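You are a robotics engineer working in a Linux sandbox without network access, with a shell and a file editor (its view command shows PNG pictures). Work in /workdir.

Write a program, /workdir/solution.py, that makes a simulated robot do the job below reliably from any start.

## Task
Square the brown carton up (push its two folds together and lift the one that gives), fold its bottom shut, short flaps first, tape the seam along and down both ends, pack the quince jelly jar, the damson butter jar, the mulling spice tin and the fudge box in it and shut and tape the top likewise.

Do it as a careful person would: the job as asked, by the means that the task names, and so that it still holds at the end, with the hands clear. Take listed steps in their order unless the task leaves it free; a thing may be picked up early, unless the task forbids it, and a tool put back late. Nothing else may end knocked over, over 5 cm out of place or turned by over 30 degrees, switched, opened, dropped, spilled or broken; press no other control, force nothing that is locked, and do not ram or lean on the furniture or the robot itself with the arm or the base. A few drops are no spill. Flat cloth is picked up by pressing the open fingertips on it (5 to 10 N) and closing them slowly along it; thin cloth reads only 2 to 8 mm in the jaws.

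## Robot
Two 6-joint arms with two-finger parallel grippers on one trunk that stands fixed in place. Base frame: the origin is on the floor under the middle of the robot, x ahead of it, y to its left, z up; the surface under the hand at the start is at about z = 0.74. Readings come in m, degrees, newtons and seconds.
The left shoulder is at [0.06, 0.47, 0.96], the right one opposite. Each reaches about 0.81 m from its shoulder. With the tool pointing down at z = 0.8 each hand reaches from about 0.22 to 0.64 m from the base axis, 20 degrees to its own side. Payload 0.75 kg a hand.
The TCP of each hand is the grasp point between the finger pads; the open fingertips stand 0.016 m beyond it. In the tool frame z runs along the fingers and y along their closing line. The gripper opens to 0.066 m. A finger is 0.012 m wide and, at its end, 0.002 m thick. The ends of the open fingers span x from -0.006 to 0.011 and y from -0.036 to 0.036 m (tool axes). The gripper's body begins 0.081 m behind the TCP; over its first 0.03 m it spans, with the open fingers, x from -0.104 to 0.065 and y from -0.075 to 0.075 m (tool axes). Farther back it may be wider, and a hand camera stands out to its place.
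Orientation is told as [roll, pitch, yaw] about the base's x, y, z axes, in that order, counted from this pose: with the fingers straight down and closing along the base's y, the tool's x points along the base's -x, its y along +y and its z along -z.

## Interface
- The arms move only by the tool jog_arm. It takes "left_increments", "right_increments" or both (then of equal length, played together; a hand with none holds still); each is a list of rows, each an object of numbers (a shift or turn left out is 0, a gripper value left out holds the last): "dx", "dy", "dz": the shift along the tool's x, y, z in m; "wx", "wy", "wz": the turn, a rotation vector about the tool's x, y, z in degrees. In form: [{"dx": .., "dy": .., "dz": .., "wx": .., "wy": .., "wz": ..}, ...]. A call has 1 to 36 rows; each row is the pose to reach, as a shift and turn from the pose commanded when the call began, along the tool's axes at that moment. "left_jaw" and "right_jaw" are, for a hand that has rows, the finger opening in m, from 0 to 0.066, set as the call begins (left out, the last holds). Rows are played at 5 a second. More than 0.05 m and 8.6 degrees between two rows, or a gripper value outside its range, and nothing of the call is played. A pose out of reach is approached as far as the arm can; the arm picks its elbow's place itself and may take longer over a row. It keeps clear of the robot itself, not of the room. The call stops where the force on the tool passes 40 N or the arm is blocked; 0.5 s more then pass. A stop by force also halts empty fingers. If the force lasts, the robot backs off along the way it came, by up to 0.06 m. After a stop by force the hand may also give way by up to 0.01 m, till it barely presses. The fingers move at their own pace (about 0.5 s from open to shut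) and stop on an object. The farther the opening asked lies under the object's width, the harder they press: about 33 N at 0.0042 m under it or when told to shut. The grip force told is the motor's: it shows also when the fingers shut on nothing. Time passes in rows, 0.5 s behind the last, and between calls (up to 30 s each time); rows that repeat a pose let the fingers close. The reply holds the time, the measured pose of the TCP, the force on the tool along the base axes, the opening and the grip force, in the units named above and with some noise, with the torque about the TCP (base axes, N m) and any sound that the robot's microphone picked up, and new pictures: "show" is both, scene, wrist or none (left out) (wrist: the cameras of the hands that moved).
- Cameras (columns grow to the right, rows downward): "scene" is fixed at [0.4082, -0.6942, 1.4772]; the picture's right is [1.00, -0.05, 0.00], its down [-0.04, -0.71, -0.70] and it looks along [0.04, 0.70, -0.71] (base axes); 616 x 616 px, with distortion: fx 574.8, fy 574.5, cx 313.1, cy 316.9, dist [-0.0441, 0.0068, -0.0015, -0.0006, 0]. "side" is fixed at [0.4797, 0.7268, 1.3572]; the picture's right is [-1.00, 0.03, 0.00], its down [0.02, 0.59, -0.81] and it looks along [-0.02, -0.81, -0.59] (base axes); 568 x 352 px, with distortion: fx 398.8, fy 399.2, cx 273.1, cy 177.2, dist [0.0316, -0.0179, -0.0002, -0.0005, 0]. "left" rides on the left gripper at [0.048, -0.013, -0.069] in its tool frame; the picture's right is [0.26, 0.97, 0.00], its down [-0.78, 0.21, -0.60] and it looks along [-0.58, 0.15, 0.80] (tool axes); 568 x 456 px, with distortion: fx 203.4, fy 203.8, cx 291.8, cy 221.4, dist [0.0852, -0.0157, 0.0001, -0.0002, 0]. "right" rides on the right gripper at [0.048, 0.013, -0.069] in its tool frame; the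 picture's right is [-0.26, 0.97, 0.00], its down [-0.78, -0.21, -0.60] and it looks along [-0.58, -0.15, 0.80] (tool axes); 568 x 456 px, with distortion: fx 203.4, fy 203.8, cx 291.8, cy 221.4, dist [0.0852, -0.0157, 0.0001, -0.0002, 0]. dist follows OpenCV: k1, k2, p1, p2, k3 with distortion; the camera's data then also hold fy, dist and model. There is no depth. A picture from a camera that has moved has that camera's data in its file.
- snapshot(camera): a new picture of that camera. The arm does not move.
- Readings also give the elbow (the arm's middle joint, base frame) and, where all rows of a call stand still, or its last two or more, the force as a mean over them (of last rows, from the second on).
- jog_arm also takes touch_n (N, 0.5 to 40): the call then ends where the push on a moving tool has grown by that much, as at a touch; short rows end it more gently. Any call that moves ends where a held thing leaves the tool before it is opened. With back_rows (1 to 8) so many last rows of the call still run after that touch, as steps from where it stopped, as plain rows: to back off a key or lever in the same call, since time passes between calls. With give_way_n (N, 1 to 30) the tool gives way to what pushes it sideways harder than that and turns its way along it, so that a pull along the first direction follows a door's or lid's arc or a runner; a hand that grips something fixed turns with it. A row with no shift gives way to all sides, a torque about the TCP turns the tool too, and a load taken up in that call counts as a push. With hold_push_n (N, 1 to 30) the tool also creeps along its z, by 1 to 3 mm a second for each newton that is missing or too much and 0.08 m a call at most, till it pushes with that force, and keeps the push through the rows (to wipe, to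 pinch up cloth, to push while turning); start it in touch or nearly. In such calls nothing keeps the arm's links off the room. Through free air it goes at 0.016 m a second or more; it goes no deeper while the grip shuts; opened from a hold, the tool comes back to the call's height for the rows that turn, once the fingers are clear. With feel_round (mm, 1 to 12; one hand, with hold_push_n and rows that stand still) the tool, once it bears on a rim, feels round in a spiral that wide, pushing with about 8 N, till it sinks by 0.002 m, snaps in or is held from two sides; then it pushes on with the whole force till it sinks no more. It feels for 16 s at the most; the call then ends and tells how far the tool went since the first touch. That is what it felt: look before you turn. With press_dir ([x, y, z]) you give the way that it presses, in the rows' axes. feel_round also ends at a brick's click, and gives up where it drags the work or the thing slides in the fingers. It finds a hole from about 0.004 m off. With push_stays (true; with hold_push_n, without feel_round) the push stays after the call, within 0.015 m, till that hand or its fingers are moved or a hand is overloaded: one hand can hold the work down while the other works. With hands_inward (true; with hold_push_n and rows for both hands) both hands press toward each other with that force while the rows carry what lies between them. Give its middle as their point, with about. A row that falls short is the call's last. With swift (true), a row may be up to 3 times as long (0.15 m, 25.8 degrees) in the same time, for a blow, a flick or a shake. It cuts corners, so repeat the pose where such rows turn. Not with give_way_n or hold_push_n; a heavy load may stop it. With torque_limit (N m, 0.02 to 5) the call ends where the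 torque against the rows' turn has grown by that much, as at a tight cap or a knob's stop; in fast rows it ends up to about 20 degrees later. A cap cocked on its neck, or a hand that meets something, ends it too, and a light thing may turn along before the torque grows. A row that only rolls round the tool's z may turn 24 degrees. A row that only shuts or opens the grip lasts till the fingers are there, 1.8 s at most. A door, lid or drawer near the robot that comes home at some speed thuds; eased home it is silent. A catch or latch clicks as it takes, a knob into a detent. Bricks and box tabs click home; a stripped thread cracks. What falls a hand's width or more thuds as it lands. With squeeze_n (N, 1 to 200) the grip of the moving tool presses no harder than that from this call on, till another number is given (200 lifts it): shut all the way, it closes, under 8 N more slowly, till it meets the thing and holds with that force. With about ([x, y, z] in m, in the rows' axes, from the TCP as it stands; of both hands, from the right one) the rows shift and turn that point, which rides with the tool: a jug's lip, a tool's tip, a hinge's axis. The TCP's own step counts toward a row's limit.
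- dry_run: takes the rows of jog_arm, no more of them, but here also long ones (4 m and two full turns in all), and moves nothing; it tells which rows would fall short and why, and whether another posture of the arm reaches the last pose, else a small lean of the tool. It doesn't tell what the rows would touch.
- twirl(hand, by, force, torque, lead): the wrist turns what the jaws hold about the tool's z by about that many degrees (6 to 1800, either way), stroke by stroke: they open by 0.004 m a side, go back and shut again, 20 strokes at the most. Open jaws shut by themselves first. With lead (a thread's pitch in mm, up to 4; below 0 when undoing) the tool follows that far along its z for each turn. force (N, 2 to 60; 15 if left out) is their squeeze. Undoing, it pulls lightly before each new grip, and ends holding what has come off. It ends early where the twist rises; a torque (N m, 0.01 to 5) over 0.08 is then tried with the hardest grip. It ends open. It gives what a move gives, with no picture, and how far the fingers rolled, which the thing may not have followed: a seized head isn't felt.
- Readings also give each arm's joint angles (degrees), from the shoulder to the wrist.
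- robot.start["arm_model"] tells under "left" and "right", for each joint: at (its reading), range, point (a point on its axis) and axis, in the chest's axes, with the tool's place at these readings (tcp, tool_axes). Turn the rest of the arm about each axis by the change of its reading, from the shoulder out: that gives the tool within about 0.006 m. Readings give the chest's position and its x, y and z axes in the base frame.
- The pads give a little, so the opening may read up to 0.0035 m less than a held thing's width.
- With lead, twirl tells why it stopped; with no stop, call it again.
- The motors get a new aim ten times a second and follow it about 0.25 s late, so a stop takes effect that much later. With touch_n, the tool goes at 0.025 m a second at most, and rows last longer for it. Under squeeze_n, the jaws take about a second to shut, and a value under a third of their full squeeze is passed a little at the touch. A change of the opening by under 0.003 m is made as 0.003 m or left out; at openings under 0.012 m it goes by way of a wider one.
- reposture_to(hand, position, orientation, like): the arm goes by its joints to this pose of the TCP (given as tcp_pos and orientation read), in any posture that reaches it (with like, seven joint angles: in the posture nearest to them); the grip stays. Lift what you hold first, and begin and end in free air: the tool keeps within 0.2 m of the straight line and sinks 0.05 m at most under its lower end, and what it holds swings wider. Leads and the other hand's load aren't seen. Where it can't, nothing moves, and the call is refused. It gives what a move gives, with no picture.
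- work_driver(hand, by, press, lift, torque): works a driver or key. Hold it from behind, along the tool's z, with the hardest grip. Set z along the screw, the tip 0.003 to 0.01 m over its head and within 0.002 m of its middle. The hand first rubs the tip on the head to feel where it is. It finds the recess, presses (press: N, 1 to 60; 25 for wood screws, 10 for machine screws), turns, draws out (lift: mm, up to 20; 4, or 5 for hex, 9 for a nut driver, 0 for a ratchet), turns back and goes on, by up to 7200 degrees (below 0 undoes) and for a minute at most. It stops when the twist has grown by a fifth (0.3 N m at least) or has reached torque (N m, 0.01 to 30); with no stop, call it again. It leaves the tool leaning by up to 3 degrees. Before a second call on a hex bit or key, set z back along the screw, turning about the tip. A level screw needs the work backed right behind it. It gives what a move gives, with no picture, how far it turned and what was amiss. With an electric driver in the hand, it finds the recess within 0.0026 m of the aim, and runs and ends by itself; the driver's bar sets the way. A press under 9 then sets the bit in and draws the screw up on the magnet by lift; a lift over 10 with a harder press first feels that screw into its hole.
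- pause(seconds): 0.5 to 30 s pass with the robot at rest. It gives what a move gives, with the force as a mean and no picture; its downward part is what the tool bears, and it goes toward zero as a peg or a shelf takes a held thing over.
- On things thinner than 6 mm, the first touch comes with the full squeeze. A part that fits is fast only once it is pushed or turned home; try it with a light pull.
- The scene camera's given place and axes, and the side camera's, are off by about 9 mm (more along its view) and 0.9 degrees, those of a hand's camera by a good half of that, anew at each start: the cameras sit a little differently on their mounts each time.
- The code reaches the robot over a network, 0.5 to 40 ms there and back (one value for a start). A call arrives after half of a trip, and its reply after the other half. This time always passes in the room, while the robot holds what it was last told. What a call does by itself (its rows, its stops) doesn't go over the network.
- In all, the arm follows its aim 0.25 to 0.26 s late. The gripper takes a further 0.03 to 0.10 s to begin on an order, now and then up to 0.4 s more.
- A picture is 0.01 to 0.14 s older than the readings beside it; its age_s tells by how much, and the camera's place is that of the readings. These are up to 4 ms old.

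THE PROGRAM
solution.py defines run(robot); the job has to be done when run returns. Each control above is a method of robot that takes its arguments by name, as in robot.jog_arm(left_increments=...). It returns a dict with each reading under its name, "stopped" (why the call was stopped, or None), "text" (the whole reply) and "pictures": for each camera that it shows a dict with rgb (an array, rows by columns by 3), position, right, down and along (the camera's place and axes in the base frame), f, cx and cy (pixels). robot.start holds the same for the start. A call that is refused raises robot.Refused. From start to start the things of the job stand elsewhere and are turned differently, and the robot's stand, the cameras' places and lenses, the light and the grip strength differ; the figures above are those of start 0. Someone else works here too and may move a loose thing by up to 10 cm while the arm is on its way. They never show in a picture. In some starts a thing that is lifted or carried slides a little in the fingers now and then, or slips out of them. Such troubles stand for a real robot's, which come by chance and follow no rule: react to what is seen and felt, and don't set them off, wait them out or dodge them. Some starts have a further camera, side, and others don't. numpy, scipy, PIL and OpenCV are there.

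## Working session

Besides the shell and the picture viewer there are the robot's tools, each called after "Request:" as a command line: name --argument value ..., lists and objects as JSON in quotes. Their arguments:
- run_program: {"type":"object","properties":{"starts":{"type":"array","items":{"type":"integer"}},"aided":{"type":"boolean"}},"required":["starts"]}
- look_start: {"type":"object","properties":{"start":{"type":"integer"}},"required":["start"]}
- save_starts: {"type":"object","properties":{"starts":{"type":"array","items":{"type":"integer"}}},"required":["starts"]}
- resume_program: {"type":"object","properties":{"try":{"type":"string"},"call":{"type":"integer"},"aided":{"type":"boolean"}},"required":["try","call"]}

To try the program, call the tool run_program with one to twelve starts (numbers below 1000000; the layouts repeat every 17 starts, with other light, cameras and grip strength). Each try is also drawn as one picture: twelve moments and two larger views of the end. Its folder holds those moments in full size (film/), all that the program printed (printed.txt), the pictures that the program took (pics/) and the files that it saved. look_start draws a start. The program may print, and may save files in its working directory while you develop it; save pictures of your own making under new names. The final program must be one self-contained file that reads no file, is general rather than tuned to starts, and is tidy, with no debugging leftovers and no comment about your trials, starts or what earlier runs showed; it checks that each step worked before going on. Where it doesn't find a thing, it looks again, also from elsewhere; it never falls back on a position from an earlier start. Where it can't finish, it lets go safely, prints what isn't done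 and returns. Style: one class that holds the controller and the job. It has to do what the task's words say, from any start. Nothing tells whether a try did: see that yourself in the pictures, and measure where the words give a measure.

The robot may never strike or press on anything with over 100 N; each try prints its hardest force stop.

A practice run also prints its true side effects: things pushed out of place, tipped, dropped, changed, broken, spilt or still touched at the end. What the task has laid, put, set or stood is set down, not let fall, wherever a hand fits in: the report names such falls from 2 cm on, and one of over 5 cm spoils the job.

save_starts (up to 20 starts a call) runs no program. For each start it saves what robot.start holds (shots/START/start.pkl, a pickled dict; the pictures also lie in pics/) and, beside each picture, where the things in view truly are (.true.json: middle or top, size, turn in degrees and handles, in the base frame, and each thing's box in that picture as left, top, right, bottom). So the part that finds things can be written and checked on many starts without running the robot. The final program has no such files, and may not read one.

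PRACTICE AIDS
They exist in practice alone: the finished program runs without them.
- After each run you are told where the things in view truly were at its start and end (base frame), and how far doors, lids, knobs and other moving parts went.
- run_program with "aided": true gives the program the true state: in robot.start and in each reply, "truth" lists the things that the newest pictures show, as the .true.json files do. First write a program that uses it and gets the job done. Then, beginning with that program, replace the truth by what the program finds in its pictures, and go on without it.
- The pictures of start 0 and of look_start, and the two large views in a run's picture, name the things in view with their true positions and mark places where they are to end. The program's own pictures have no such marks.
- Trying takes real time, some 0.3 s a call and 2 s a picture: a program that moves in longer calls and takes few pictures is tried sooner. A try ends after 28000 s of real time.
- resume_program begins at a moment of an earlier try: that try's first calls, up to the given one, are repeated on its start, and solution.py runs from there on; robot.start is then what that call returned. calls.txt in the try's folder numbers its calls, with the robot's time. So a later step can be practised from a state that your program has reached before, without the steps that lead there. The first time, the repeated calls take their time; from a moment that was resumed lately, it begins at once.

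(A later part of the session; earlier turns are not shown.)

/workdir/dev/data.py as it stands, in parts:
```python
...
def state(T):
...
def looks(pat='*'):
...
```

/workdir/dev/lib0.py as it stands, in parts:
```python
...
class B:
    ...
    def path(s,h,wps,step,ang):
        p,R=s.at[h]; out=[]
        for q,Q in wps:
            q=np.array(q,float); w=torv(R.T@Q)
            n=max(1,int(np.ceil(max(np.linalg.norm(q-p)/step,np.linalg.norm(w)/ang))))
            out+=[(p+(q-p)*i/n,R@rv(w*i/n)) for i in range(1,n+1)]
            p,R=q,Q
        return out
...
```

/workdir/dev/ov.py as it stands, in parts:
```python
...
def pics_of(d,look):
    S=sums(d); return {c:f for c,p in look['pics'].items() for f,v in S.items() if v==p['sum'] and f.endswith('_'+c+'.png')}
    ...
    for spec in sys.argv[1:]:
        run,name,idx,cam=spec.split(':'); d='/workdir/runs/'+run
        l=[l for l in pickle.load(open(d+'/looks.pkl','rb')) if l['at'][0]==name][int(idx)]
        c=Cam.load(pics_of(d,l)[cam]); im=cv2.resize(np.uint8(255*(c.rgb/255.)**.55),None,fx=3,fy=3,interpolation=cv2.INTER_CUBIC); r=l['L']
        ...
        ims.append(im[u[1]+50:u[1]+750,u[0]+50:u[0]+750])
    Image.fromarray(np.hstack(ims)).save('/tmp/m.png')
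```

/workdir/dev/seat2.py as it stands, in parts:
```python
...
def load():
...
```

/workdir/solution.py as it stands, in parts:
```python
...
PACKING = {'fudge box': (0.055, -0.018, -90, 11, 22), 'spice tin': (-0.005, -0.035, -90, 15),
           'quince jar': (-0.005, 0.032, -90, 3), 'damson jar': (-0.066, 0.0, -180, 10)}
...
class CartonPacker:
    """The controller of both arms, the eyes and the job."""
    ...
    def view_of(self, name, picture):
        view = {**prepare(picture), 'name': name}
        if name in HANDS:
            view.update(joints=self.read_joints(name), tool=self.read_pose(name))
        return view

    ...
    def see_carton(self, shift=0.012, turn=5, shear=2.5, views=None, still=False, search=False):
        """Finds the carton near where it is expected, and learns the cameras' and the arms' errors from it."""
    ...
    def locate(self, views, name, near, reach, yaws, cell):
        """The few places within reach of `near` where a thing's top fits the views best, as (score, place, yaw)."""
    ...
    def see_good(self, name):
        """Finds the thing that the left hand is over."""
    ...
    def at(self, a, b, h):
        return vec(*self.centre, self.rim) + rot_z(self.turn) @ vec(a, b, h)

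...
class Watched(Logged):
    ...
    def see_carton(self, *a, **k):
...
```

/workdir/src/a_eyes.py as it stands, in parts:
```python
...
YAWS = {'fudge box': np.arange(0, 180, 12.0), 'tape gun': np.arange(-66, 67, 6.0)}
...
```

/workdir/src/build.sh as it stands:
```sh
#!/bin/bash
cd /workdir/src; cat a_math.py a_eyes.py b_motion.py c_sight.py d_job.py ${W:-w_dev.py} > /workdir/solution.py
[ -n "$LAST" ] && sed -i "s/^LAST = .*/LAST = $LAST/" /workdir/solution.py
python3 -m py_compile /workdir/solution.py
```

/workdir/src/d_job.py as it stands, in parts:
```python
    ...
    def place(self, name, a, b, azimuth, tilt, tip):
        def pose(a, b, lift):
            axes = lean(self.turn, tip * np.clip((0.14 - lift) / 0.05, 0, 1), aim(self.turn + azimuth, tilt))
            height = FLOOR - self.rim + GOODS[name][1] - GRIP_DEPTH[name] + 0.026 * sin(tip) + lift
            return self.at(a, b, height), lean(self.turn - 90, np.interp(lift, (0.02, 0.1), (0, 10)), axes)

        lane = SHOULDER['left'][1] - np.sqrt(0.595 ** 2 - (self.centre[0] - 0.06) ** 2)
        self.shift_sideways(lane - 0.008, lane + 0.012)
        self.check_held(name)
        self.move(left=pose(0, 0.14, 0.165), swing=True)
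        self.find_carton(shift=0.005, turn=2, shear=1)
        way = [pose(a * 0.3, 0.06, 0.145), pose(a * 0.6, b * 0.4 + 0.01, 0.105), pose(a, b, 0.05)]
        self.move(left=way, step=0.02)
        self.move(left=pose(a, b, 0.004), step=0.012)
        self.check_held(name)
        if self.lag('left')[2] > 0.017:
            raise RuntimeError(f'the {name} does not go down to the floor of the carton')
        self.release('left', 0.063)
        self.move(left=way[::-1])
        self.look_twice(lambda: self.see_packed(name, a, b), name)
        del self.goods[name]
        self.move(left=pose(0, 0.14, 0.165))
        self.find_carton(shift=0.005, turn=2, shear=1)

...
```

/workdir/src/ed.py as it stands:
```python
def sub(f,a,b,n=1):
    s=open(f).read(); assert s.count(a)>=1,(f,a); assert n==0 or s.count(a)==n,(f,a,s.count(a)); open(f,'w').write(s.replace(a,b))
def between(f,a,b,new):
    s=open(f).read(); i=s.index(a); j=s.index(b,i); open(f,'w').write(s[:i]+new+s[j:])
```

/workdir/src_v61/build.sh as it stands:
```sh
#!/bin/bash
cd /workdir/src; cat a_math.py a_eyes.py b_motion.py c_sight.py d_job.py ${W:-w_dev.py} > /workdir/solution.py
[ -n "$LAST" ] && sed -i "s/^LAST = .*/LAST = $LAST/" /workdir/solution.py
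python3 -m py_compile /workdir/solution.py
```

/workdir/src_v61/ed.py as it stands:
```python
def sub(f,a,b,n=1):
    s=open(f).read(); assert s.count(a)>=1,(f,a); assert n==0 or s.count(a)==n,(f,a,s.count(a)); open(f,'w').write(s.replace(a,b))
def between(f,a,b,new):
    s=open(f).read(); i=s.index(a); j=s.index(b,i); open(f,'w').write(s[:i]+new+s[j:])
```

```bash
cd /workdir/src; cat a_math.py a_eyes.py
```

```text
"""Erects a flat carton, tapes its bottom, packs four goods in it and tapes its top.

A pose is a pair (point between the fingertips, tool axes). The standing carton's own
coordinates are a along the seam, b to the left of it and h up from the rim.
"""
import re
from functools import partial
from itertools import product

import cv2
import numpy as np
from scipy.ndimage import gaussian_filter1d, maximum_filter1d
from scipy.optimize import minimize
from scipy.spatial.distance import pdist
from scipy.spatial.transform import Rotation

HANDS = ('left', 'right')
TABLE = 0.74

# Arms
SHOULDER = {'left': np.array([0.06, 0.47, 0.96]), 'right': np.array([0.06, -0.47, 0.96])}
JOINT_SIGN = {'left': np.array([-1, 1, 1, -1, 1, -1]), 'right': np.ones(6)}
JOINT_RANGE = np.array([[-175, 175], [-104, 70], [2, 178], [-175, 175], [-105, 126], [-175, 175]])
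JOINT_SLACK = np.array([0, 0, 0, 5, 3, 9])
UPPER_ARM, ELBOW_OFFSET, FOREARM, WRIST_TO_TIP, TCP_TO_TIP = 0.3, 0.05955, 0.3, 0.2157, 0.016
TOOL_DOWN = np.diag([-1.0, 1.0, -1.0])
OPEN = 0.066

# Carton, between the middles of its walls
HALF_LONG, HALF_WIDE, WALL, FLAP = 0.1118, 0.0767, 0.101, 0.076
RIM_UPSIDE_DOWN, RIM_UPRIGHT, FLOOR = TABLE + 0.176, TABLE + 0.105, TABLE + 0.008
FAR, LEFT, NEAR, RIGHT = range(4)

# Goods: width in the jaws and height, depth of the grip, and place and way of the hand in the carton
GOODS = {'fudge box': (0.052, 0.036), 'spice tin': (0.052, 0.05),
         'quince jar': (0.054, 0.072), 'damson jar': (0.054, 0.072)}
GRIP_DEPTH = {'fudge box': 0.014, 'spice tin': 0.014, 'quince jar': 0.018, 'damson jar': 0.018}
PACKING = {'fudge box': (0.055, -0.018, -90, 11, 22), 'spice tin': (-0.005, -0.035, -90, 15),
           'quince jar': (-0.005, 0.032, -90, 3), 'damson jar': (-0.066, 0.0, -180, 10)}
BOARD = TABLE + 0.008

# Tape gun: u runs from the handle to the head, v across it, w up as it lies
GUN_MIDDLE_HEIGHT = TABLE + 0.029
GUN_GRIP = np.array([-0.05, -0.0165, -0.006])
GUN_ROLLER = np.array([0.1415, -0.05, 0.0])
GUN_DROOP = 48
GUN_SEAT = np.array([0.006, 0.001, 0.0035, 0, 0, 0])
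GUN_WEIGHT_CENTRE = np.array([0.06, -0.02, 0.04])

# What the eyes estimate: the carton, and for each camera its mount's error, its wobble and its arm's joint errors
CAMERAS = ('scene', 'side', 'left', 'right')
X, Y, TURN, SHEAR, LIFT, TIP_A, TIP_B, FLAPS = *range(7), slice(7, 11)
MOUNT, WOBBLE, JOINTS = ({name: slice(first + 18 * k, first + 18 * k + 6) for k, name in enumerate(CAMERAS)} for first in (11, 17, 23))
STATE_SIZE = 11 + 18 * len(CAMERAS)


def vec(*values):
    return np.array(values, float)


def cos(angle):
    return np.cos(np.radians(angle))


def sin(angle):
    return np.sin(np.radians(angle))


def rot_x(angle):
    return np.array([[1, 0, 0], [0, cos(angle), -sin(angle)], [0, sin(angle), cos(angle)]])


def rot_y(angle):
    return np.array([[cos(angle), 0, sin(angle)], [0, 1, 0], [-sin(angle), 0, cos(angle)]])


def rot_z(angle):
    return np.array([[cos(angle), -sin(angle), 0], [sin(angle), cos(angle), 0], [0, 0, 1]])


def from_rotvec(turn):
    return Rotation.from_rotvec(turn, degrees=True).as_matrix()


def to_rotvec(axes):
    return Rotation.from_matrix(axes).as_rotvec(degrees=True)


def aim(azimuth, tilt, spin=0):
    """Tool axes with the fingers tilted from straight down toward an azimuth, spun about themselves."""
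    return rot_z(azimuth) @ rot_y(180 - tilt) @ rot_z(spin)


def lean(azimuth, tilt, axes):
    """The tool axes with the fingertips swung toward an azimuth."""
    return rot_z(azimuth) @ rot_y(-tilt) @ rot_z(-azimuth) @ axes


def raised(pose, height):
    return pose[0] + vec(0, 0, height), pose[1]


def sweep(first, last, step=10):
    return np.linspace(first, last, int(np.ceil(abs(last - first) / step)) + 1)


def arm_chain(hand, joints):
    """The elbow, the wrist, the fingertip pose and the six joint axes."""
    q = joints * JOINT_SIGN[hand]
    waist = rot_z(q[0])
    elbow = SHOULDER[hand] + waist @ rot_y(q[1]) @ vec(ELBOW_OFFSET, 0, UPPER_ARM)
    forearm = waist @ rot_y(q[1] + q[2])
    wrist = elbow + FOREARM * forearm[:, 2]
    rolled = forearm @ rot_z(q[3])
    tool = rolled @ rot_y(q[4]) @ rot_z(q[5])
    axes = np.array([vec(0, 0, 1), waist[:, 1], waist[:, 1], forearm[:, 2], rolled[:, 1], tool[:, 2]])
    return elbow, wrist, (wrist + WRIST_TO_TIP * tool[:, 2], tool), axes * JOINT_SIGN[hand][:, None]


def forward(hand, joints):
    return arm_chain(hand, joints)[2]


def corrected(hand, joints, errors, pose):
    """A pose that rides with the tool, after the joints have turned on by the errors."""
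    before, after = forward(hand, joints), forward(hand, joints + errors)
    turn = after[1] @ before[1].T
    return after[0] + turn @ (pose[0] - before[0]), turn @ pose[1]


def inverse(hand, pose, near=None):
    """Joint angles for a pose, nearest to `near` or else with the wrist bent down; None out of reach."""
    wrist = pose[0] - WRIST_TO_TIP * pose[1][:, 2] - SHOULDER[hand]
    out, reach = np.hypot(wrist[0], wrist[1]), np.linalg.norm(wrist)
    upper, offset = np.hypot(ELBOW_OFFSET, UPPER_ARM), np.arctan2(ELBOW_OFFSET, UPPER_ARM)
    if not 0.05 < reach < upper + FOREARM:
        return None
    lift = np.arccos((upper ** 2 + reach ** 2 - FOREARM ** 2) / (2 * upper * reach))
    bend = np.arccos((upper ** 2 + FOREARM ** 2 - reach ** 2) / (2 * upper * FOREARM))
    arm = np.degrees([np.arctan2(wrist[1], wrist[0]), np.arctan2(out, wrist[2]) - lift - offset,
                      np.pi - bend + offset])
    m = (rot_z(arm[0]) @ rot_y(arm[1] + arm[2])).T @ pose[1]
    options = [np.r_[arm, np.degrees([np.arctan2(s * m[1, 2], s * m[0, 2]), s * np.arccos(np.clip(m[2, 2], -1, 1)),
                                      np.arctan2(s * m[2, 1], -s * m[2, 0])])] * JOINT_SIGN[hand] for s in (1, -1)]
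    joints = options[0] if near is None else near + min(((q - near + 180) % 360 - 180 for q in options), key=np.linalg.norm)
    return joints if np.all(np.abs(joints - np.clip(joints, *JOINT_RANGE.T)) <= JOINT_SLACK) else None


def gun_in_hand(seat):
    """The gun's middle and axes in the tool's, when it sits shifted and turned by `seat` from the aimed grip."""
    axes = from_rotvec(seat[3:]) @ (rot_y(-GUN_DROOP) @ TOOL_DOWN @ rot_z(180)).T
    return vec(0, 0, -TCP_TO_TIP) + axes @ (seat[:3] - GUN_GRIP), axes


def friction_lag(hand, joints, sense, with_gun):
    """How far each joint trails its command after turning in the given sense (-1 to 1)."""
    elbow, wrist, (point, tool), axes = arm_chain(hand, joints)
    levers = point + tool @ GUN_WEIGHT_CENTRE - np.array([SHOULDER[hand], SHOULDER[hand], elbow, wrist, wrist, wrist])
    sag = np.sum(axes * np.cross(levers, vec(0, 0, -9.81)), axis=1) * vec(0, 0.15 - 0.1 * sense[1], 0.04, 0.65, 0.35, 1.0)
    elbow, wrist = elbow - SHOULDER[hand], wrist - SHOULDER[hand]
    outward = vec(wrist[0], wrist[1], 0) / np.hypot(wrist[0], wrist[1])
    load = 9.81 * (0.775 * elbow + 1.275 * wrist + 0.063 * tool[:, 2]) @ outward
    rising = vec(-0.12, -0.55 + 0.12 * load, 0, -0.2, -0.22, -0.2)
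    falling = vec(0.12, 0.4 + 0.25 * load, 0.8, 0.2, 0.22, 0.2)
    return (rising + falling) / 2 + (rising - falling) / 2 * sense + with_gun * sag


def carton_plates(shear, upper, lower):
    """Corners (12, 4, 3) of the walls and flaps in the carton's a, b, h; `upper` and `lower` are flap angles."""
    slant, up = HALF_WIDE * vec(sin(shear), cos(shear), 0), vec(0, 0, 1)
    corners = [vec(HALF_LONG * a, 0, 0) + b * slant for a, b in ((1, -1), (1, 1), (-1, 1), (-1, -1), (1, -1))]
    plates = []
    for side, (first, last) in enumerate(zip(corners, corners[1:])):
        along = (last - first) / np.linalg.norm(last - first)
        inward = vec(-along[1], along[0], 0)
        drop, inset, length = (0.004, 0.006, 0.078) if side in (FAR, NEAR) else (0.0, 0.003, FLAP)
        for hinge, reach, inset in ((drop, (2 * drop - WALL) * up, 0),
                                    (drop, length * (sin(upper[side]) * inward + cos(upper[side]) * up), inset),
                                    (WALL - drop, length * (sin(lower[side]) * inward - cos(lower[side]) * up), inset)):
            p, q = first + inset * along - hinge * up, last - inset * along - hinge * up
            plates.append([p, q, q + reach, p + reach])
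    return np.array(plates)


def unit(vectors):
    return vectors / np.maximum(np.linalg.norm(vectors, axis=-1, keepdims=True), 1e-9)


def project(view, camera, points):
    """Pixels and depths of points for a camera given as (place, axes)."""
    local = (points - camera[0]) @ camera[1]
    return local[..., :2] / np.maximum(local[..., 2:], 0.01) * view['focal'] + view['middle'], local[..., 2]


def hidden(points, eye, plates):
    """Which points lie behind one of the plates."""
    first, second = plates[:, 1] - plates[:, 0], plates[:, 3] - plates[:, 0]
    normal = unit(np.cross(first, second))
    rays = points - eye
    slope = rays @ normal.T
    part = np.sum((plates[:, 0] - eye) * normal, axis=1) / np.where(np.abs(slope) < 1e-9, 1e-9, slope)
    hit = eye + part[..., None] * rays[:, None] - plates[:, 0]
    inside = np.ones(part.shape, bool)
    for edge in (first, second):
        inside &= np.abs(np.sum(hit * edge, axis=2) / np.sum(edge ** 2, axis=1) - 0.5) < 0.5
    return np.any(inside & (part > 0) & ((1 - part) * np.abs(slope) > 0.0019), axis=1)


def warmth(rgb):
    """Hue (0 is red, 1 yellow) and saturation of warm colours."""
    red, green, blue = np.moveaxis(rgb, -1, 0)
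    return (green - blue + 2) / np.maximum(red - blue + 4, 1), (red - blue) / (red + 8)


def prepare(picture):
    """A picture without distortion, with maps of brightness, hue, saturation, card colour and what is not robot."""
    focal, middle = vec(picture['f'], picture.get('fy', picture['f'])), vec(picture['cx'], picture['cy'])
    lens = np.array([[focal[0], 0, middle[0]], [0, focal[1], middle[1]], [0, 0, 1]])
    rgb = cv2.undistort(np.ascontiguousarray(picture['rgb']), lens, np.array(picture.get('dist', np.zeros(5)), float))
    rgb = cv2.GaussianBlur(rgb.astype(np.float32), (0, 0), 0.7)
    soft = cv2.GaussianBlur(rgb, (0, 0), 1.0)
    red, (hue, saturation) = soft[..., 0], warmth(soft)
    wood = (np.abs(hue - 0.55) < 0.25) & (saturation > 0.15) & (red > 90)
    card = (np.abs(hue - 0.57) < 0.22) & (saturation > 0.27) & (red > 24)
    robot = ((red < 100) & (saturation < 0.3)) | (red < 24)
    robot = cv2.dilate(cv2.morphologyEx(robot.astype(np.uint8), cv2.MORPH_OPEN, np.ones((7, 7))), np.ones((7, 7)))
    shades = np.log(rgb + 14) @ np.float32([[0.33, 1, 1], [0.34, -2, 0], [0.33, 1, -1]])
    left, _, right = np.linalg.svd(np.array([picture['right'], picture['down'], picture['along']], float).T)
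    return {'rgb': rgb, 'focal': focal, 'middle': middle, 'camera': (np.array(picture['position'], float), left @ right),
            'maps': np.dstack([shades, card, 1 - robot]).astype(np.float32),
            'wood': (np.median(hue[wood]), np.median(saturation[wood])) if wood.any() else (0.57, 0.4)}


def outline_places():
    """Short pieces of a plate's outline, the hinge first: start, end and a point inside, in parts of its sides."""
    ring = np.array([[0, 0], [1, 0], [1, 1], [0, 1], [0, 0]], float)
    return np.array([[p + (q - p) * (k + part) / count + depth * vec(p[1] - q[1], q[0] - p[0])
                      for part, depth in ((0.1, 0), (0.9, 0), (0.5, 0.05))]
                     for p, q, count in zip(ring, ring[1:], (7, 3, 7, 3)) for k in range(count)])


OUTLINE = outline_places()


def edge_pieces(plates, eye=None):
    """The outlines' pieces in space, on the faces that are turned to the eye."""
    spans, corner = plates[:, [1, 3]] - plates[:, :1], plates[:, 0]
    if eye is not None:
        normal = unit(np.cross(spans[:, 0], spans[:, 1]))
        corner = corner + 0.0017 * normal * np.tanh(8 * np.sum(normal * unit(eye - plates.mean(axis=1)), axis=1))[:, None]
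    return (corner[:, None, None] + OUTLINE @ spans[:, None]).reshape(-1, 3, 3)


def pieces_in_view(view, camera, pieces, plates, margin):
    """The pieces' pixels and depths, and which of them the camera can see past the plates."""
    pixels, depth = project(view, camera, pieces)
    size = vec(*view['rgb'].shape[1::-1])
    seen = ((depth.min(axis=1) > 0.04) & np.all(np.abs(pixels[:, 2] - size / 2) < size / 2 + margin, axis=1)
            & (np.linalg.norm(pixels[:, 0] - pixels[:, 1], axis=1) > 3))
    seen[seen] = ~hidden(pieces[seen, :2].mean(axis=1), camera[0], plates)
    return pixels, depth[:, 2], seen


def edge_odds(view, pixels, reach):
    """For each piece and each shift across it, in pixels: how much more likely a card edge is there than by chance."""
    along = pixels[:, 1] - pixels[:, 0]
    across = unit(along[:, ::-1] * vec(-1, 1))
    across *= np.where(np.sum(across * (pixels[:, 2] - pixels[:, 0]), axis=1) < 0, -1, 1)[:, None]
    grid = (pixels[:, None, None, 0] + np.linspace(0, 1, 7)[:, None, None] * along[:, None, None]
            + np.arange(-reach, reach + 1)[:, None] * across[:, None, None]).astype(np.float32)
    flat = grid.reshape(len(grid), -1, 2)
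    samples = np.dstack([cv2.remap(view['maps'][..., part], flat, None, cv2.INTER_LINEAR) for part in (slice(3), slice(3, 5))])
    profile = samples.reshape(*grid.shape[:3], 5).mean(axis=1)
    shades, card, known = profile[..., :3], profile[..., 3], np.clip(4 * profile[..., 4] - 3, 0, 1)
    energy = (gaussian_filter1d(shades, 1.0, axis=1, order=1) ** 2 + 1.7 * gaussian_filter1d(shades, 1.0, axis=1, order=2) ** 2)
    noise = np.median(energy, axis=1, keepdims=True) + vec(0.003, 0.002, 0.003) ** 2
    strength = np.sum(energy / noise, axis=2)
    edge = strength ** 1.5 / (strength ** 1.5 + 25 ** 1.5) * (strength / maximum_filter1d(strength + 1e-6, 7, axis=1)) ** 2
    card = maximum_filter1d(card, 5, axis=1, origin=-2)
    edge *= card * known
    clutter = gaussian_filter1d(edge, 15, axis=1) + 0.04
    return across, known * (0.2 + 0.2 * card + 0.65 * edge / clutter) + 1 - known


def pick(table, shifts):
    middle = table.shape[1] // 2
    return table[np.arange(len(table)), np.clip(np.rint(shifts).astype(int) + middle, 0, 2 * middle)]


def best_shift(gain, odds, rng, draws=2500):
    """Searches for the standard normal z under which the pieces, shifted by gain @ z, lie best on edges."""
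    _, sizes, ways = np.linalg.svd(gain, full_matrices=False)
    sizes, ways = sizes[:14] / np.sqrt(len(gain)), ways[:14]
    gain, trials = gain @ ways.T, rng.normal(size=(3 * draws, len(ways)))
    trials[0] = 0
    for blur in np.geomspace(np.clip(sizes[0] / 3.5, 1.6, 7), 1.6, 5):
        table = np.log(gaussian_filter1d(odds, blur, axis=1)).astype(np.float32)
        scores = 0.5 * np.sqrt(blur / 1.6) * pick(table, trials @ gain.T).sum(axis=1) - 0.5 * np.sum(trials ** 2, axis=1)
        order = np.argsort(-scores)[:40]
        best = trials[order]
        trials = best[rng.integers(len(best), size=draws)]
        trials += rng.normal(size=trials.shape) * np.minimum(0.5, 0.6 * blur / (sizes + 1e-9)) * rng.random((draws, 1))
        trials[:len(best)] = best
    return best[0] @ ways


def nearest_edges(odds, shifts, blur):
    """Where the edges nearest to the shifted pieces lie, and how sure each is."""
    offsets = np.arange(odds.shape[1]) - odds.shape[1] // 2
    kernel = np.exp(-0.5 * ((offsets - shifts[:, None]) / blur) ** 2) / (2.5 * blur)
    weights = kernel * np.maximum(odds - 1, 0)
    mass = weights.sum(axis=1) + 1e-9
    return weights @ offsets / mass, mass / (mass + 0.7)


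def find_corner(bright, pixels):
    """The pixel near pixels[0] where a dark wedge, with sides toward the other two pixels, ends; and its contrast."""
    grid = np.mgrid[-14:15, -14:15].T
    near = np.linalg.norm(grid, axis=2) < 14.5
    inside = np.all(grid @ np.linalg.inv(pixels[1:] - pixels[0]) >= 0, axis=2)
    rim = near & ~inside & (cv2.dilate(np.uint8(inside), np.ones((11, 11))) > 0)
    score = cv2.filter2D(np.clip(bright, 50, 130), -1, rim / rim.sum() - (inside & near) / (inside & near).sum())
    column, row = pixels[0].astype(int) - 40
    _, contrast, _, place = cv2.minMaxLoc(score[row:row + 81, column:column + 81])
    return vec(column, row) + place, contrast


def first_doubt():
    """The covariance of the state before anything is seen; the joints' errors partly cancel at the fingers."""
    ties = np.eye(6)
    for first, second, tie in ((0, 3, -0.8), (1, 2, -0.55), (2, 4, -0.45)):
        ties[first, second] = ties[second, first] = tie
    joints = vec(1.1, 0.55, 0.65, 3.0, 1.5, 2.0)
    doubt = np.zeros((STATE_SIZE, STATE_SIZE))
    for name in CAMERAS:
        hand = name in HANDS
        doubt[MOUNT[name], MOUNT[name]] = np.diag(np.repeat((0.0045, 0.4) if hand else (0.007, 0.6), 3) ** 2)
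        doubt[JOINTS[name], JOINTS[name]] = hand * ties * np.outer(joints, joints)
    return doubt


def plan_view(view, camera, middle, reach, cell):
    """The picture as seen from straight above, for things at the height of `middle`; rows run along y."""
    steps = np.arange(-round(reach / cell), round(reach / cell) + 1) * cell
    pixels, depth = project(view, camera, middle + np.dstack([*np.meshgrid(steps, steps), np.zeros((len(steps),) * 2)]))
    pixels = np.where(depth[..., None] > 0.03, pixels, -9).astype(np.float32)
    return cv2.remap(view['rgb'], pixels, None, cv2.INTER_LINEAR), cv2.remap(view['maps'][..., 4], pixels, None, cv2.INTER_LINEAR)


def above(value, least, span):
    return np.clip((value - least) / span, 0, 1)


def tints(rgb, wood):
    """How much each pixel is of each of the things' colours, from 0 to 1, given the table's hue and saturation."""
    (red, green, blue), (hue, saturation) = np.moveaxis(rgb, -1, 0), warmth(rgb)
    yellower, deeper, glare = hue - wood[0], saturation - wood[1], above(rgb.min(axis=-1), 205, 25)
    return {'red': above(0.38, hue, 0.12) * above(saturation, 0.15, 0.15) * above(red, 25, 20),
            'gold': np.maximum(above(yellower + 0.6 * deeper, 0.05, 0.08) * above(yellower, -0.01, 0.04) * above(1.25, hue, 0.2)
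                               * above(saturation, 0.1, 0.12), 0.7 * glare),
            'steel': np.maximum(above(-deeper, 0.05, 0.08) * above(red - green, -6, 10) * above(red, 50, 30), glare),
            'blue': above(blue - red, 15, 25) * above(blue - green, 5, 20),
            'white': above(rgb.min(axis=-1) / (rgb.max(axis=-1) + 8), 0.65, 0.15) * above(red, 90, 50), None: 0 * red}


def edge_field(image, floor):
    """The edges' directions as doubled angles, of length 1 where they are much stronger than the floor."""
    down, right = (np.atleast_3d(slope) for slope in np.gradient(image, axis=(0, 1)))
    power = np.sum(right ** 2 + down ** 2, axis=2, keepdims=True) + floor ** 2
    return np.dstack([np.sum(right ** 2 - down ** 2, axis=2), np.sum(2 * right * down, axis=2)]) / power


def disc(radius, u=0.0, v=0.0):
    return np.array([(u + radius * cos(angle), v + radius * sin(angle)) for angle in range(0, 360, 10)])


def oblong(first, last, half_width, v=0.0):
    return np.array([(first, v - half_width), (last, v - half_width), (last, v + half_width), (first, v + half_width)])


def template(outline, size, cell):
    """Weights for the colour inside an outline against that round it, and for edges along it."""
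    mask = cv2.fillPoly(np.zeros((2 * size + 1,) * 2, np.uint8), [np.int32(16 * (outline / cell + size))], 255, cv2.LINE_AA, 4) / 255
    rim = cv2.dilate(mask, np.ones((2 * round(0.006 / cell) + 1,) * 2)) - mask
    edges = edge_field(cv2.GaussianBlur(mask, (0, 0), 0.8), 0.3)
    return np.dstack([mask / mask.sum() - 0.7 * rim / rim.sum(), 1.5 * edges / np.linalg.norm(edges, axis=2).sum()]).astype(np.float32)


# The things from above: height, outline and colour of their tops
SHAPES = {'fudge box': [(BOARD + 0.036, oblong(-0.0255, 0.0255, 0.0385), 'blue'),
                        (BOARD + 0.036, oblong(-0.021, 0.021, 0.0155), 'white')],
          'spice tin': [(BOARD + 0.05, disc(0.0255), 'steel')],
          'quince jar': [(BOARD + 0.072, disc(0.0222), 'gold')],
          'damson jar': [(BOARD + 0.072, disc(0.0222), 'red')],
          'tape gun': [(TABLE + 0.056, disc(0.036, 0.0345, 0.009), 'red'), (TABLE + 0.054, disc(0.053, 0.0345, 0.009), None),
                       (TABLE + 0.043, oblong(-0.142, -0.018, 0.011, -0.0165), 'red')]}

YAWS = {'fudge box': np.arange(0, 180, 12.0), 'tape gun': np.arange(-66, 67, 6.0)}

# The gun as the hand's own camera sees it: the hub's face, the head end of the handle and arcs of the roll's two rims
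GUN_PARTS = [np.c_[disc(0.036, 0.0345, 0.009), np.full(36, 0.027)],
             np.array([(u, -0.0165 + side * (0.011 - bevel), w) for u, bevel in ((-0.085, 0), (-0.021, 0), (-0.018, 0.003))
                       for side in (-1, 1) for w in (0.014 - bevel, -0.02)]),
             np.array([[(0.0345 + 0.051 * cos(angle), 0.009 + 0.051 * sin(angle), w) for angle in np.linspace(first, first + 65, 31)]
                       for w, first in ((0.026, 150), (-0.023, 130))])]
```

```bash
cd /workdir/dev; cat > pk.py <<'E'
"pk.py runs step: the pictures of see_packed"
import sys,pickle,glob,numpy as np,cv2
from ov import pics_of
from PIL import Image
t=[]
for d in sorted(glob.glob('/workdir/runs/'+sys.argv[1])):
    for l in [l for l in pickle.load(open(d+'/looks.pkl','rb')) if l['tag']=='see_packed' and l['step']==int(sys.argv[2])]:
        im=np.array(Image.open(pics_of(d,l)['left']).convert('RGB')); im=cv2.resize(im,None,fx=.66,fy=.66,interpolation=cv2.INTER_AREA)
        cv2.putText(im,d[-3:],(3,14),0,.5,(255,255,0),1); t.append(im)
while len(t)%4: t.append(0*t[0])
Image.fromarray(np.vstack([np.hstack(t[i:i+4]) for i in range(0,len(t),4)])).save('/tmp/m.png')
E
python3 pk.py "062_*" 9
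```

```text
(no output)
```

View /tmp/m.png

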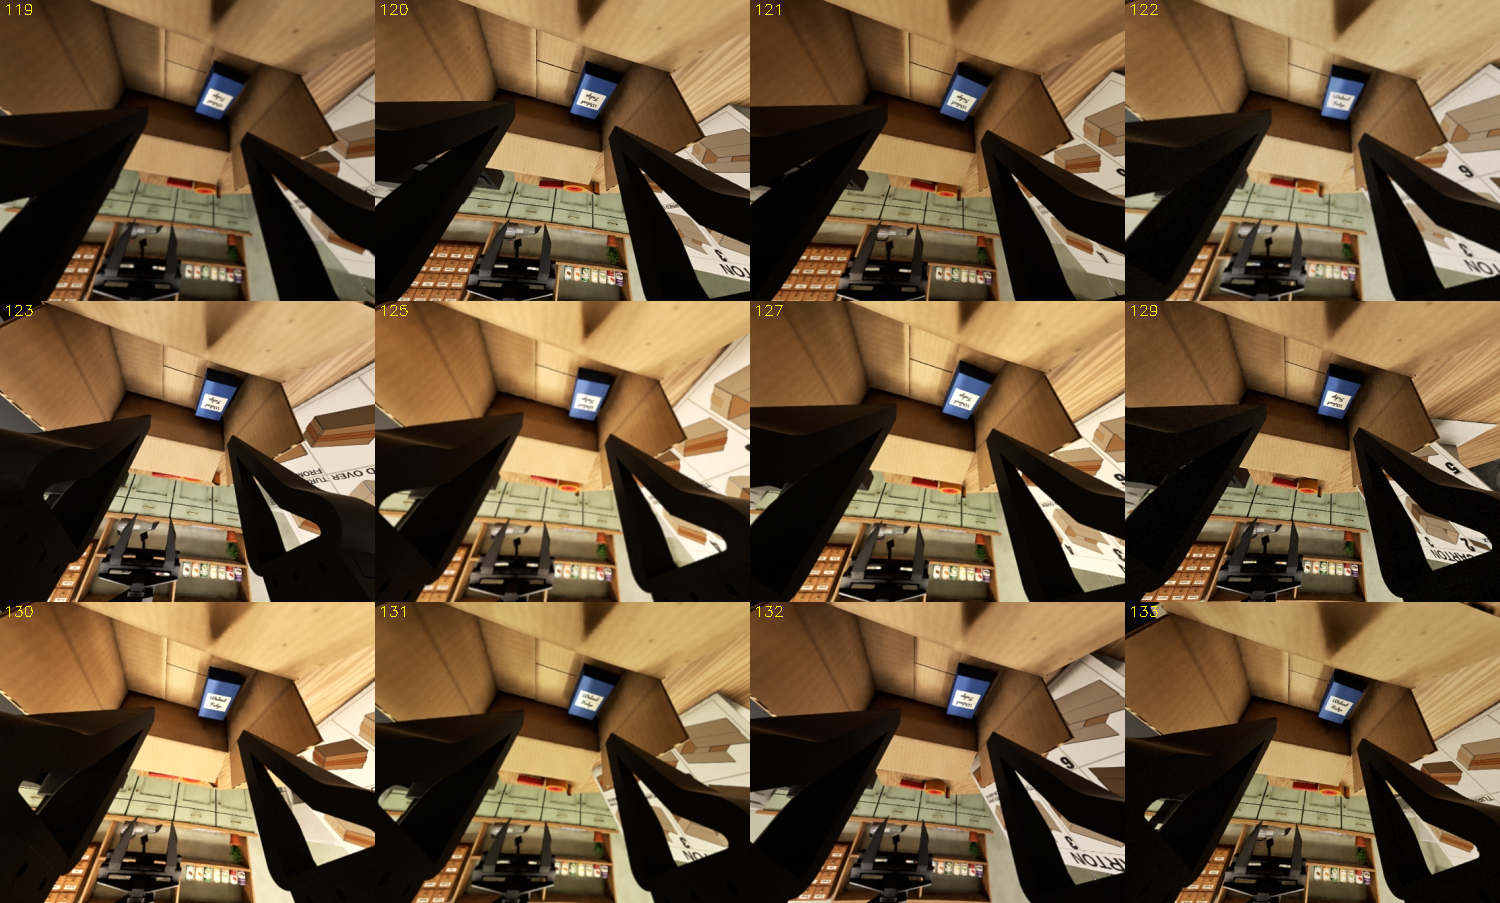

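```bash
cd /workdir/dev; cat replay.py replay_all.py | head -70; cat things.py | head -40; cat seat.py
```

```text
import os; os.environ['OMP_NUM_THREADS']=os.environ['OPENBLAS_NUM_THREADS']='1'
from ey import *
import time
cv2.setNumThreads(1); np.set_printoptions(precision=1,suppress=True,linewidth=220)
exec(open('/workdir/src/b_motion.py').read()+open('/workdir/src/c_sight.py').read())
STATES={}
class Robot: pass
def make(start):
    r=Robot(); r.start=pickle.load(open(f'/workdir/shots/{start}/start.pkl','rb')); return CartonPacker(r)
def views_of(j,l,skip=()):
    j.reading=l['L']; return [j.view_of(c,picture(l['files'][c])) for c in CAMERAS if c in l['files'] and c not in skip]
def replay(run,skip=(),show=()):
    LS=[l for l in ALL if l['run']==run]; j=make(LS[0]['start']); out=[]; ims=[]
    first=[j.view_of(c,j.robot.start['pictures'][c]) for c in j.cameras if c not in skip]
    for l in LS:
        STATES[run,l['i']]=j.state.copy(); STATES[run,l['i']][np.r_[tuple(WOBBLE.values())]]=0
        if l['tag'] not in('lying','standing','tape') or not l['S']: continue
        S=l['S']; V=views_of(j,l,skip); t=time.time(); b=l['belief']; at=l['at'][0]
        if at=='find_flat_carton':
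            for h in HANDS: j.calibrate_mount([v for v in first+V if v['name']==h])
            j.centre=S['centre']+j.rng.normal(size=2)*.02; j.see_carton((.025,3,.5,1),views=first); ok=j.see_carton((.0005,.1,.1,1),still=True,views=V)
        elif S['kind']=='lying':
            if at=='square_up': j.skew=(65 if S['opening']>30 else 4)-90
            j.centre=S['centre']+j.rng.normal(size=2)*.012
            ok=j.see_carton((.015,5,8 if at=='square_up' else 2,1),views=V)
        else:
            j.rim=RIM_UPSIDE_DOWN if S['kind']=='down' else RIM_UPRIGHT; j.centre,j.turn=b['centre'],b['turn']; j.skew=S['skew']+j.rng.normal()*2
            j.flaps=np.array([S['flaps'].get(k,92) for k in range(4)])+j.rng.normal(size=4)*10
            ok=j.see_carton((.012,5,2.5,15),views=V)
        e=np.r_[(j.centre-S['centre'])*1000,j.turn-S['turn'],j.skew-(S['skew'] if 'skew' in S else S['opening']-90)]
        fe=[j.flaps[k]-S['flaps'].get(k,j.flaps[k]) for k in range(4)] if 'flaps' in S else [0]*4
        out.append((run,l['i'],at,ok,e,np.array(fe),j.dbg,time.time()-t,np.linalg.norm(b['centre']-S['centre'])*1000 if b['centre'] is not None else 0))
        if l['i'] in show: ims+=[(draw(v,j.camera(v),j.plates(j.state)),f"{l['i']} {v['name']}") for v in V]
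    if ims: sheet(ims,len(V),480)
    return out,[j.state[JOINTS[h]] for h in HANDS]
def line(o): return f"{o[0]} {o[1]:2} {o[2][:12]:12} {'' if o[3] else 'LOST'} e{o[4]} fl{o[5].round().astype(int)} ag{o[6][0].round().astype(int)} n{o[6][1]} {o[7]:.1f}s off{o[8]:.0f}"
if __name__=='__main__':
    out,q=replay(sys.argv[1],sys.argv[2].split(',') if len(sys.argv)>2 else (),[int(x) for x in sys.argv[3:]])
    for o in out: print(line(o))
    print(q)
from replay import *
from multiprocessing import Pool
def job(a):
    try:
        r=replay(*a)[0]; pickle.dump({k:v for k,v in STATES.items() if k[0]==a[0]},open(f'/tmp/st_{a[0]}.pkl','wb')); return r
    except Exception as e:
        import traceback; print(a,traceback.format_exc()[-300:]); return []
if __name__=='__main__':
    runs=sorted({l['run'] for l in ALL if l['i']==0 and l['at'][0]=='find_flat_carton' and l['run']>=sys.argv[1]})
    with Pool(2) as p: R=sum(p.map(job,[(r,('side',)) for r in runs],1),[])
    pickle.dump(R,open('rep.pkl','wb')); E=np.array([o[4] for o in R]); print(len(R),np.percentile(np.abs(E),[50,90,97],axis=0),np.mean([o[7] for o in R]))
    for o in R:
        if not o[3] or np.abs(o[4][:2]).max()>(11 if o[2] in ('square_up','stand_up') else 9) or abs(o[4][2])>2.5 or (np.abs(o[5]).max()>12): print(line(o))
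from replay import *
from multiprocessing import Pool
ST=pickle.load(open('/workdir/dev/states.pkl','rb'))
TN={'fudge box': 'fudge box', 'spice tin': 'mulling spice tin', 'quince jar': 'quince jelly jar', 'damson jar': 'damson butter jar'}
np.set_printoptions(precision=2)
def one(l):
    j=make(l['start']); j.state=ST[l['run'],l['i']]; V=views_of(j,l); t=time.time()
    names=list(GOODS)[max(0,l['step']-9):]; T={n:np.array(l['T'][TN[n]]['centre'][:2]) for n in names if TN[n] in l['T']}
    if l['step']: j.goods={n:(p+.004,0) for n,p in T.items()}; sc=j.see_goods(V,names,np.mean(list(T.values()),0),.18)
    else: sc=j.see_goods(V,names,vec(.45,.25),.26)
    o=f"{l['run']} {l['i']}"; bad=False
    for n in T:
        e=(j.goods[n][0]-T[n])*1000 if n in j.goods else vec(99,99)
        if np.abs(e).max()>11 or sc[n]<.7: bad=True; o+=f" {n[:3]} {e} {sc[n]:.2f}"
    r=None
    if l['step']:
        n=names[0]; s,p,y=j.refine(V,n,*j.goods[n]); r=(n,[*(p-T[n])*1000,(n[0]=='f')*((y-l['T'][TN[n]]['yaw']+90)%180-90),s])
    if bad: print(o,round(time.time()-t,1))
    return r
seen=set(); J=[]
for l in ALL:
    key=(l['start'],l['at'][1]*(l['step']>0),l['step'])
    if l['tag']=='goods' and (l['run'],l['i']) in ST and key not in seen: seen.add(key); J.append(l)
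with Pool(2) as p: R=[r for r in p.map(one,J,1) if r]
for n in GOODS: v=np.array([x for k,x in R if k==n]); print(n,len(v),np.median(v,0),v.std(0),v[:,3].min())
"seat.py runs : offline test of see_gun_in_hand on every right picture with the gun in hand; error of the roller in gun axes"
import sys,pickle,glob,numpy as np,time
from ov import pics_of
from PIL import Image
from dfl import true_gun,S
E=[]
for d in sorted(glob.glob('/workdir/runs/'+sys.argv[1])):
    o=[]
    for l in pickle.load(open(d+'/looks.pkl','rb')):
        me=pickle.loads(l['me'])
        if not me['gun_lifted'] or 'right' not in l['pics'] or 'handles' not in l['T'].get('red tape gun',{}): continue
        if len(sys.argv)>2 and l['at'][0] not in sys.argv[2]: continue
        j=S.CartonPacker.__new__(S.CartonPacker); j.__dict__.update(me); j.reading=l['L']
        v=j.view_of('right',{**l['pics']['right'],'rgb':np.array(Image.open(pics_of(d,l)['right']).convert('RGB'))}); j.shoot=lambda *a:[v]
        t0=time.time(); j.see_gun_in_hand(); p,A=j.pose('right'); mid,seat=S.gun_in_hand(j.gun_seat); t=l['T']['red tape gun']; n=S.gun_in_hand(S.GUN_SEAT)[1]
        G=true_gun(t,A@seat); e=(p+A@(mid+seat@S.GUN_ROLLER)-t['centre']-G@S.GUN_ROLLER)@G*1000; r=S.to_rotvec(A.T@G@n.T)
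        E.append(np.r_[e,j.gun_seat[3:]-r]); f=lambda v:','.join(f'{x:.0f}' for x in v)
        if np.abs(r).max()>4.5: o.append(f"{l['at'][0][:5]} true {f(r)} est {f(j.gun_seat[3:])} e {f(e)}")
    print(d[-9:],' | '.join(o))
E=np.array(E); print(len(E),E.mean(0).round(1),E.std(0).round(1),time.time()-t0)
```

```bash
cd /workdir/dev; cat > cmp.py <<'E'
"cmp.py runs tag[,tag] : re-runs saved looks with the built solution.py"
import os; os.environ['OMP_NUM_THREADS']=os.environ['OPENBLAS_NUM_THREADS']='1'
import sys,pickle,glob,numpy as np,cv2
from ov import pics_of
from PIL import Image
from multiprocessing import Pool
cv2.setNumThreads(1)
sys.path.insert(0,'/workdir'); import solution as S
def load(d,l):
    j=S.CartonPacker.__new__(S.CartonPacker); j.__dict__.update(pickle.loads(l['me'])); j.reading=l['L']; P=pics_of(d,l)
    V={c:j.view_of(c,{**l['pics'][c],'rgb':np.array(Image.open(P[c]).convert('RGB'))}) for c in P}
    j.shoot=lambda *n:[V[c] for c in n if c in V]; return j,V
def one(d):
    K=pickle.load(open(d+'/looks.pkl','rb')); o=d[-3:]
    for l in K:
        if l['tag'] not in sys.argv[2].split(','): continue
        if l['tag']=='see_packed':
            j,V=load(d,l); n=list(S.GOODS)[l['step']-9]; sc=lambda n,a,b:j.locate([V['left']],n,j.at(a,b,0)[:2],.026,S.YAWS.get(n,[0.]),.002)[0][0]
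            o+=f" {n[:3]} {sc(n,*S.PACKING[n][:2]):.2f}"
            if l['step']==9: o+=f"(absent {sc(n,-.05,-.018):.2f})"
            if l['step']<12: m=list(S.GOODS)[l['step']-8]; o+=f"(next {sc(m,*S.PACKING[m][:2]):.2f})"
        if l['tag']=='see_good' and l['step']==9:
            j,V=load(d,l); n='fudge box'; r=[]; f=j.refine; j.refine=lambda *a:r.append(f(*a)) or r[-1]; j.see_good(n); t=l['T'][n]
            o+=f" {r[0][0]:.2f} e{np.round((r[0][1]-t['centre'][:2])*1000).astype(int)}{(r[0][2]-t['yaw']+90)%180-90:.0f}"
        if l['tag']=='see_carton' and 9<=l['step']<=10 and 'calls' in l:
            j,V=load(d,l); a,k=l['calls'][0]; j.see_carton(*a,**k); o+=f" {np.round((j.state[:3]-l['after'][:3])*[1000,1000,1]).astype(int)}"
    return o
if __name__=='__main__':
    with Pool(2) as p: print('\n'.join(p.map(one,sorted(glob.glob('/workdir/runs/'+sys.argv[1])),1)))
E
python3 cmp.py "062_*" see_good
cd ../src; python3 - <<'E'
from ed import *
sub('a_eyes.py',"robot = ((red < 100) & (saturation < 0.3)) | (red < 24)","robot = ((red < 100) & (saturation < 0.3) & (saturation > -0.7)) | (red < 24)")
E
bash build.sh; cd ../dev; python3 cmp.py "062_*" see_good,see_packed; python3 cmp.py "062_*" see_carton
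```

```text
119 0.70 e[1 0]-2 0.52 e[ 0 -3]0
120 0.66 e[-2  3]-2 0.76 e[-2  3]-4
121 0.77 e[-4 -2]-4 0.78 e[-4 -1]2
122 1.62 e[-2 -3]-1 1.33 e[-2 -4]-1
123 1.82 e[1 0]-0 1.23 e[ 0 -1]1
125 1.72 e[0 2]0 1.54 e[0 2]0
127 1.07 e[1 1]-0 0.97 e[1 1]-2
129 0.67 e[-2  5]-2 0.69 e[-5  4]4
130 1.17 e[-8  0]1 0.95 e[-7 -1]-4
131 1.21 e[2 2]-0 0.89 e[1 0]1
132 0.76 e[ 0 -3]-1 0.74 e[ 0 -1]-2
133 1.00 e[1 5]-1 0.95 e[0 2]0
119 1.83 e[-1  0]0 1.65 e[-1  0]0 fud 1.56(absent 0.44)(next 0.22) spi 1.25(next 0.57) qui 1.84(next 0.45) dam 1.84
120 1.80 e[-3  3]0 1.86 e[-4  3]-1 fud 1.61(absent 0.38)(next 0.28) spi 1.81(next 0.56) qui 1.74(next 0.48) dam 1.82
121 1.25 e[-3  0]-1 1.27 e[-3  0]-1 fud 1.49(absent 0.42)(next 0.22) spi 1.55(next 0.40) qui 1.83(next 0.42) dam 1.68
122 1.80 e[-2 -3]-1 1.88 e[-2 -4]-1 fud 1.59(absent 0.34)(next 0.24) spi 1.99(next 0.45) qui 1.57(next 0.44) dam 1.44
123 1.94 e[1 0]-0 1.78 e[ 0 -1]-0 fud 1.68(absent 0.36)(next 0.25) spi 1.95(next 0.57) qui 1.67(next 0.51) dam 1.74
125 1.72 e[0 2]0 1.61 e[0 1]0 fud 1.50(absent 0.32)(next 0.28) spi 2.02(next 0.56) qui 1.86(next 0.46) dam 1.43
127 1.98 e[0 1]1 1.86 e[0 1]-0 fud 1.66(absent 0.41)(next 0.31) spi 1.94(next 0.54) qui 1.77(next 0.42) dam 1.65
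129 1.81 e[-4  6]-0 1.71 e[-6  6]-0 fud 1.34(absent 0.37)(next 0.32) spi 1.16(next 0.52) qui 1.77(next 0.48) dam 1.76
130 1.85 e[-7 -1]-0 1.82 e[-7 -2]-0 fud 1.55(absent 0.41)(next 0.40) spi 2.06(next 0.50) qui 1.71(next 0.43) dam 1.72
131 1.79 e[2 2]1 1.78 e[-1 -1]-0 fud 1.51(absent 0.28)(next 0.24) spi 1.75(next 0.51) qui 1.78(next 0.46) dam 1.70
132 1.87 e[-1 -2]-1 1.83 e[-1 -1]-1 fud 1.58(absent 0.36)(next 0.30) spi 1.55(next 0.50) qui 1.86(next 0.51) dam 1.67
133 1.59 e[0 5]2 1.74 e[-2  2]0 fud 1.40(absent 0.47)(next 0.29) spi 1.90(next 0.38) qui 1.73(next 0.36) dam 1.81
119 [0 0 0] [ 0 -1  1] [0 0 0] [0 0 0] [0 0 0]
120 [0 0 0] [1 0 0] [0 0 0] [0 0 0] [0 0 0]
121 [0 0 0] [0 1 0] [0 0 0] [0 0 0] [0 0 0]
122 [0 0 0] [0 0 0] [0 0 0] [0 0 0] [0 0 0]
123 [0 0 0] [ 0 -1  0] [0 0 0] [0 0 0] [0 0 0]
125 [0 0 0] [0 0 0] [0 0 0] [0 0 0] [0 0 0]
127 [0 0 0] [0 0 0] [0 0 0] [0 0 0] [0 0 0]
129 [0 0 0] [0 0 0] [0 0 0] [0 0 0] [0 0 0]
130 [0 0 0] [0 0 0] [0 0 0] [0 0 0] [0 0 0]
131 [0 0 0] [0 0 0] [0 0 0] [0 0 0] [0 0 0]
132 [0 0 0] [0 0 0] [0 0 0] [0 0 0] [0 0 0]
133 [0 0 0] [0 0 0] [0 0 0] [0 0 0] [0 0 0]
```

```bash
cd /workdir/runs; for n in spi qui dam tap; do echo -n "$n: "; cat 06[0-2]_*/out.txt | grep -E "refine#[0-9]+ +$n" | awk '{print $NF}' | sort -n | head -6 | tr '\n' ' '; echo; done; echo survey; cat 06[0-2]_*/out.txt | grep "goods#" | sed -E 's/\[[^]]*\]//g; s/ERR-?[0-9]*//g' | awk '{print $3,$5,$7,$9}' | python3 -c "
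import sys,numpy as np; a=np.array([[float(x) for x in l.split()] for l in sys.stdin]); print(np.sort(a,0)[:5])"; echo; cat 06[0-2]_*/out.txt | grep -E "see#" | grep -E "BAD|LOST" | cut -c1-150
```

```text
spi: 1.04 1.26 1.42 1.43 1.47 1.47 
qui: 1.37 1.43 1.45 1.45 1.46 1.56 
dam: 1.50 1.59 1.60 1.64 1.69 1.72 
tap: 0.86 1.19 1.25 1.25 1.25 1.27 
survey
[[0.84 0.95 1.06 1.1 ]
 [0.88 1.01 1.1  1.22]
 [1.03 1.04 1.16 1.39]
 [1.12 1.06 1.18 1.4 ]
 [1.14 1.11 1.18 1.46]]

   see#6 ag[ 90 113  71  30] 3.1s [ 431 -140] A-4 sk-31 ERR[-2 10 -1 -3] BAD
   see#0 ag[130 104  18 118] 7.8s [ 373 -228] A-1 sk-88 ERR[ 3 12 -1  0] BAD
   see#0 ag[149 142  25  91] 7.8s [ 370 -230] A0 sk-88 ERR[ 0 10  0  0] BAD
```

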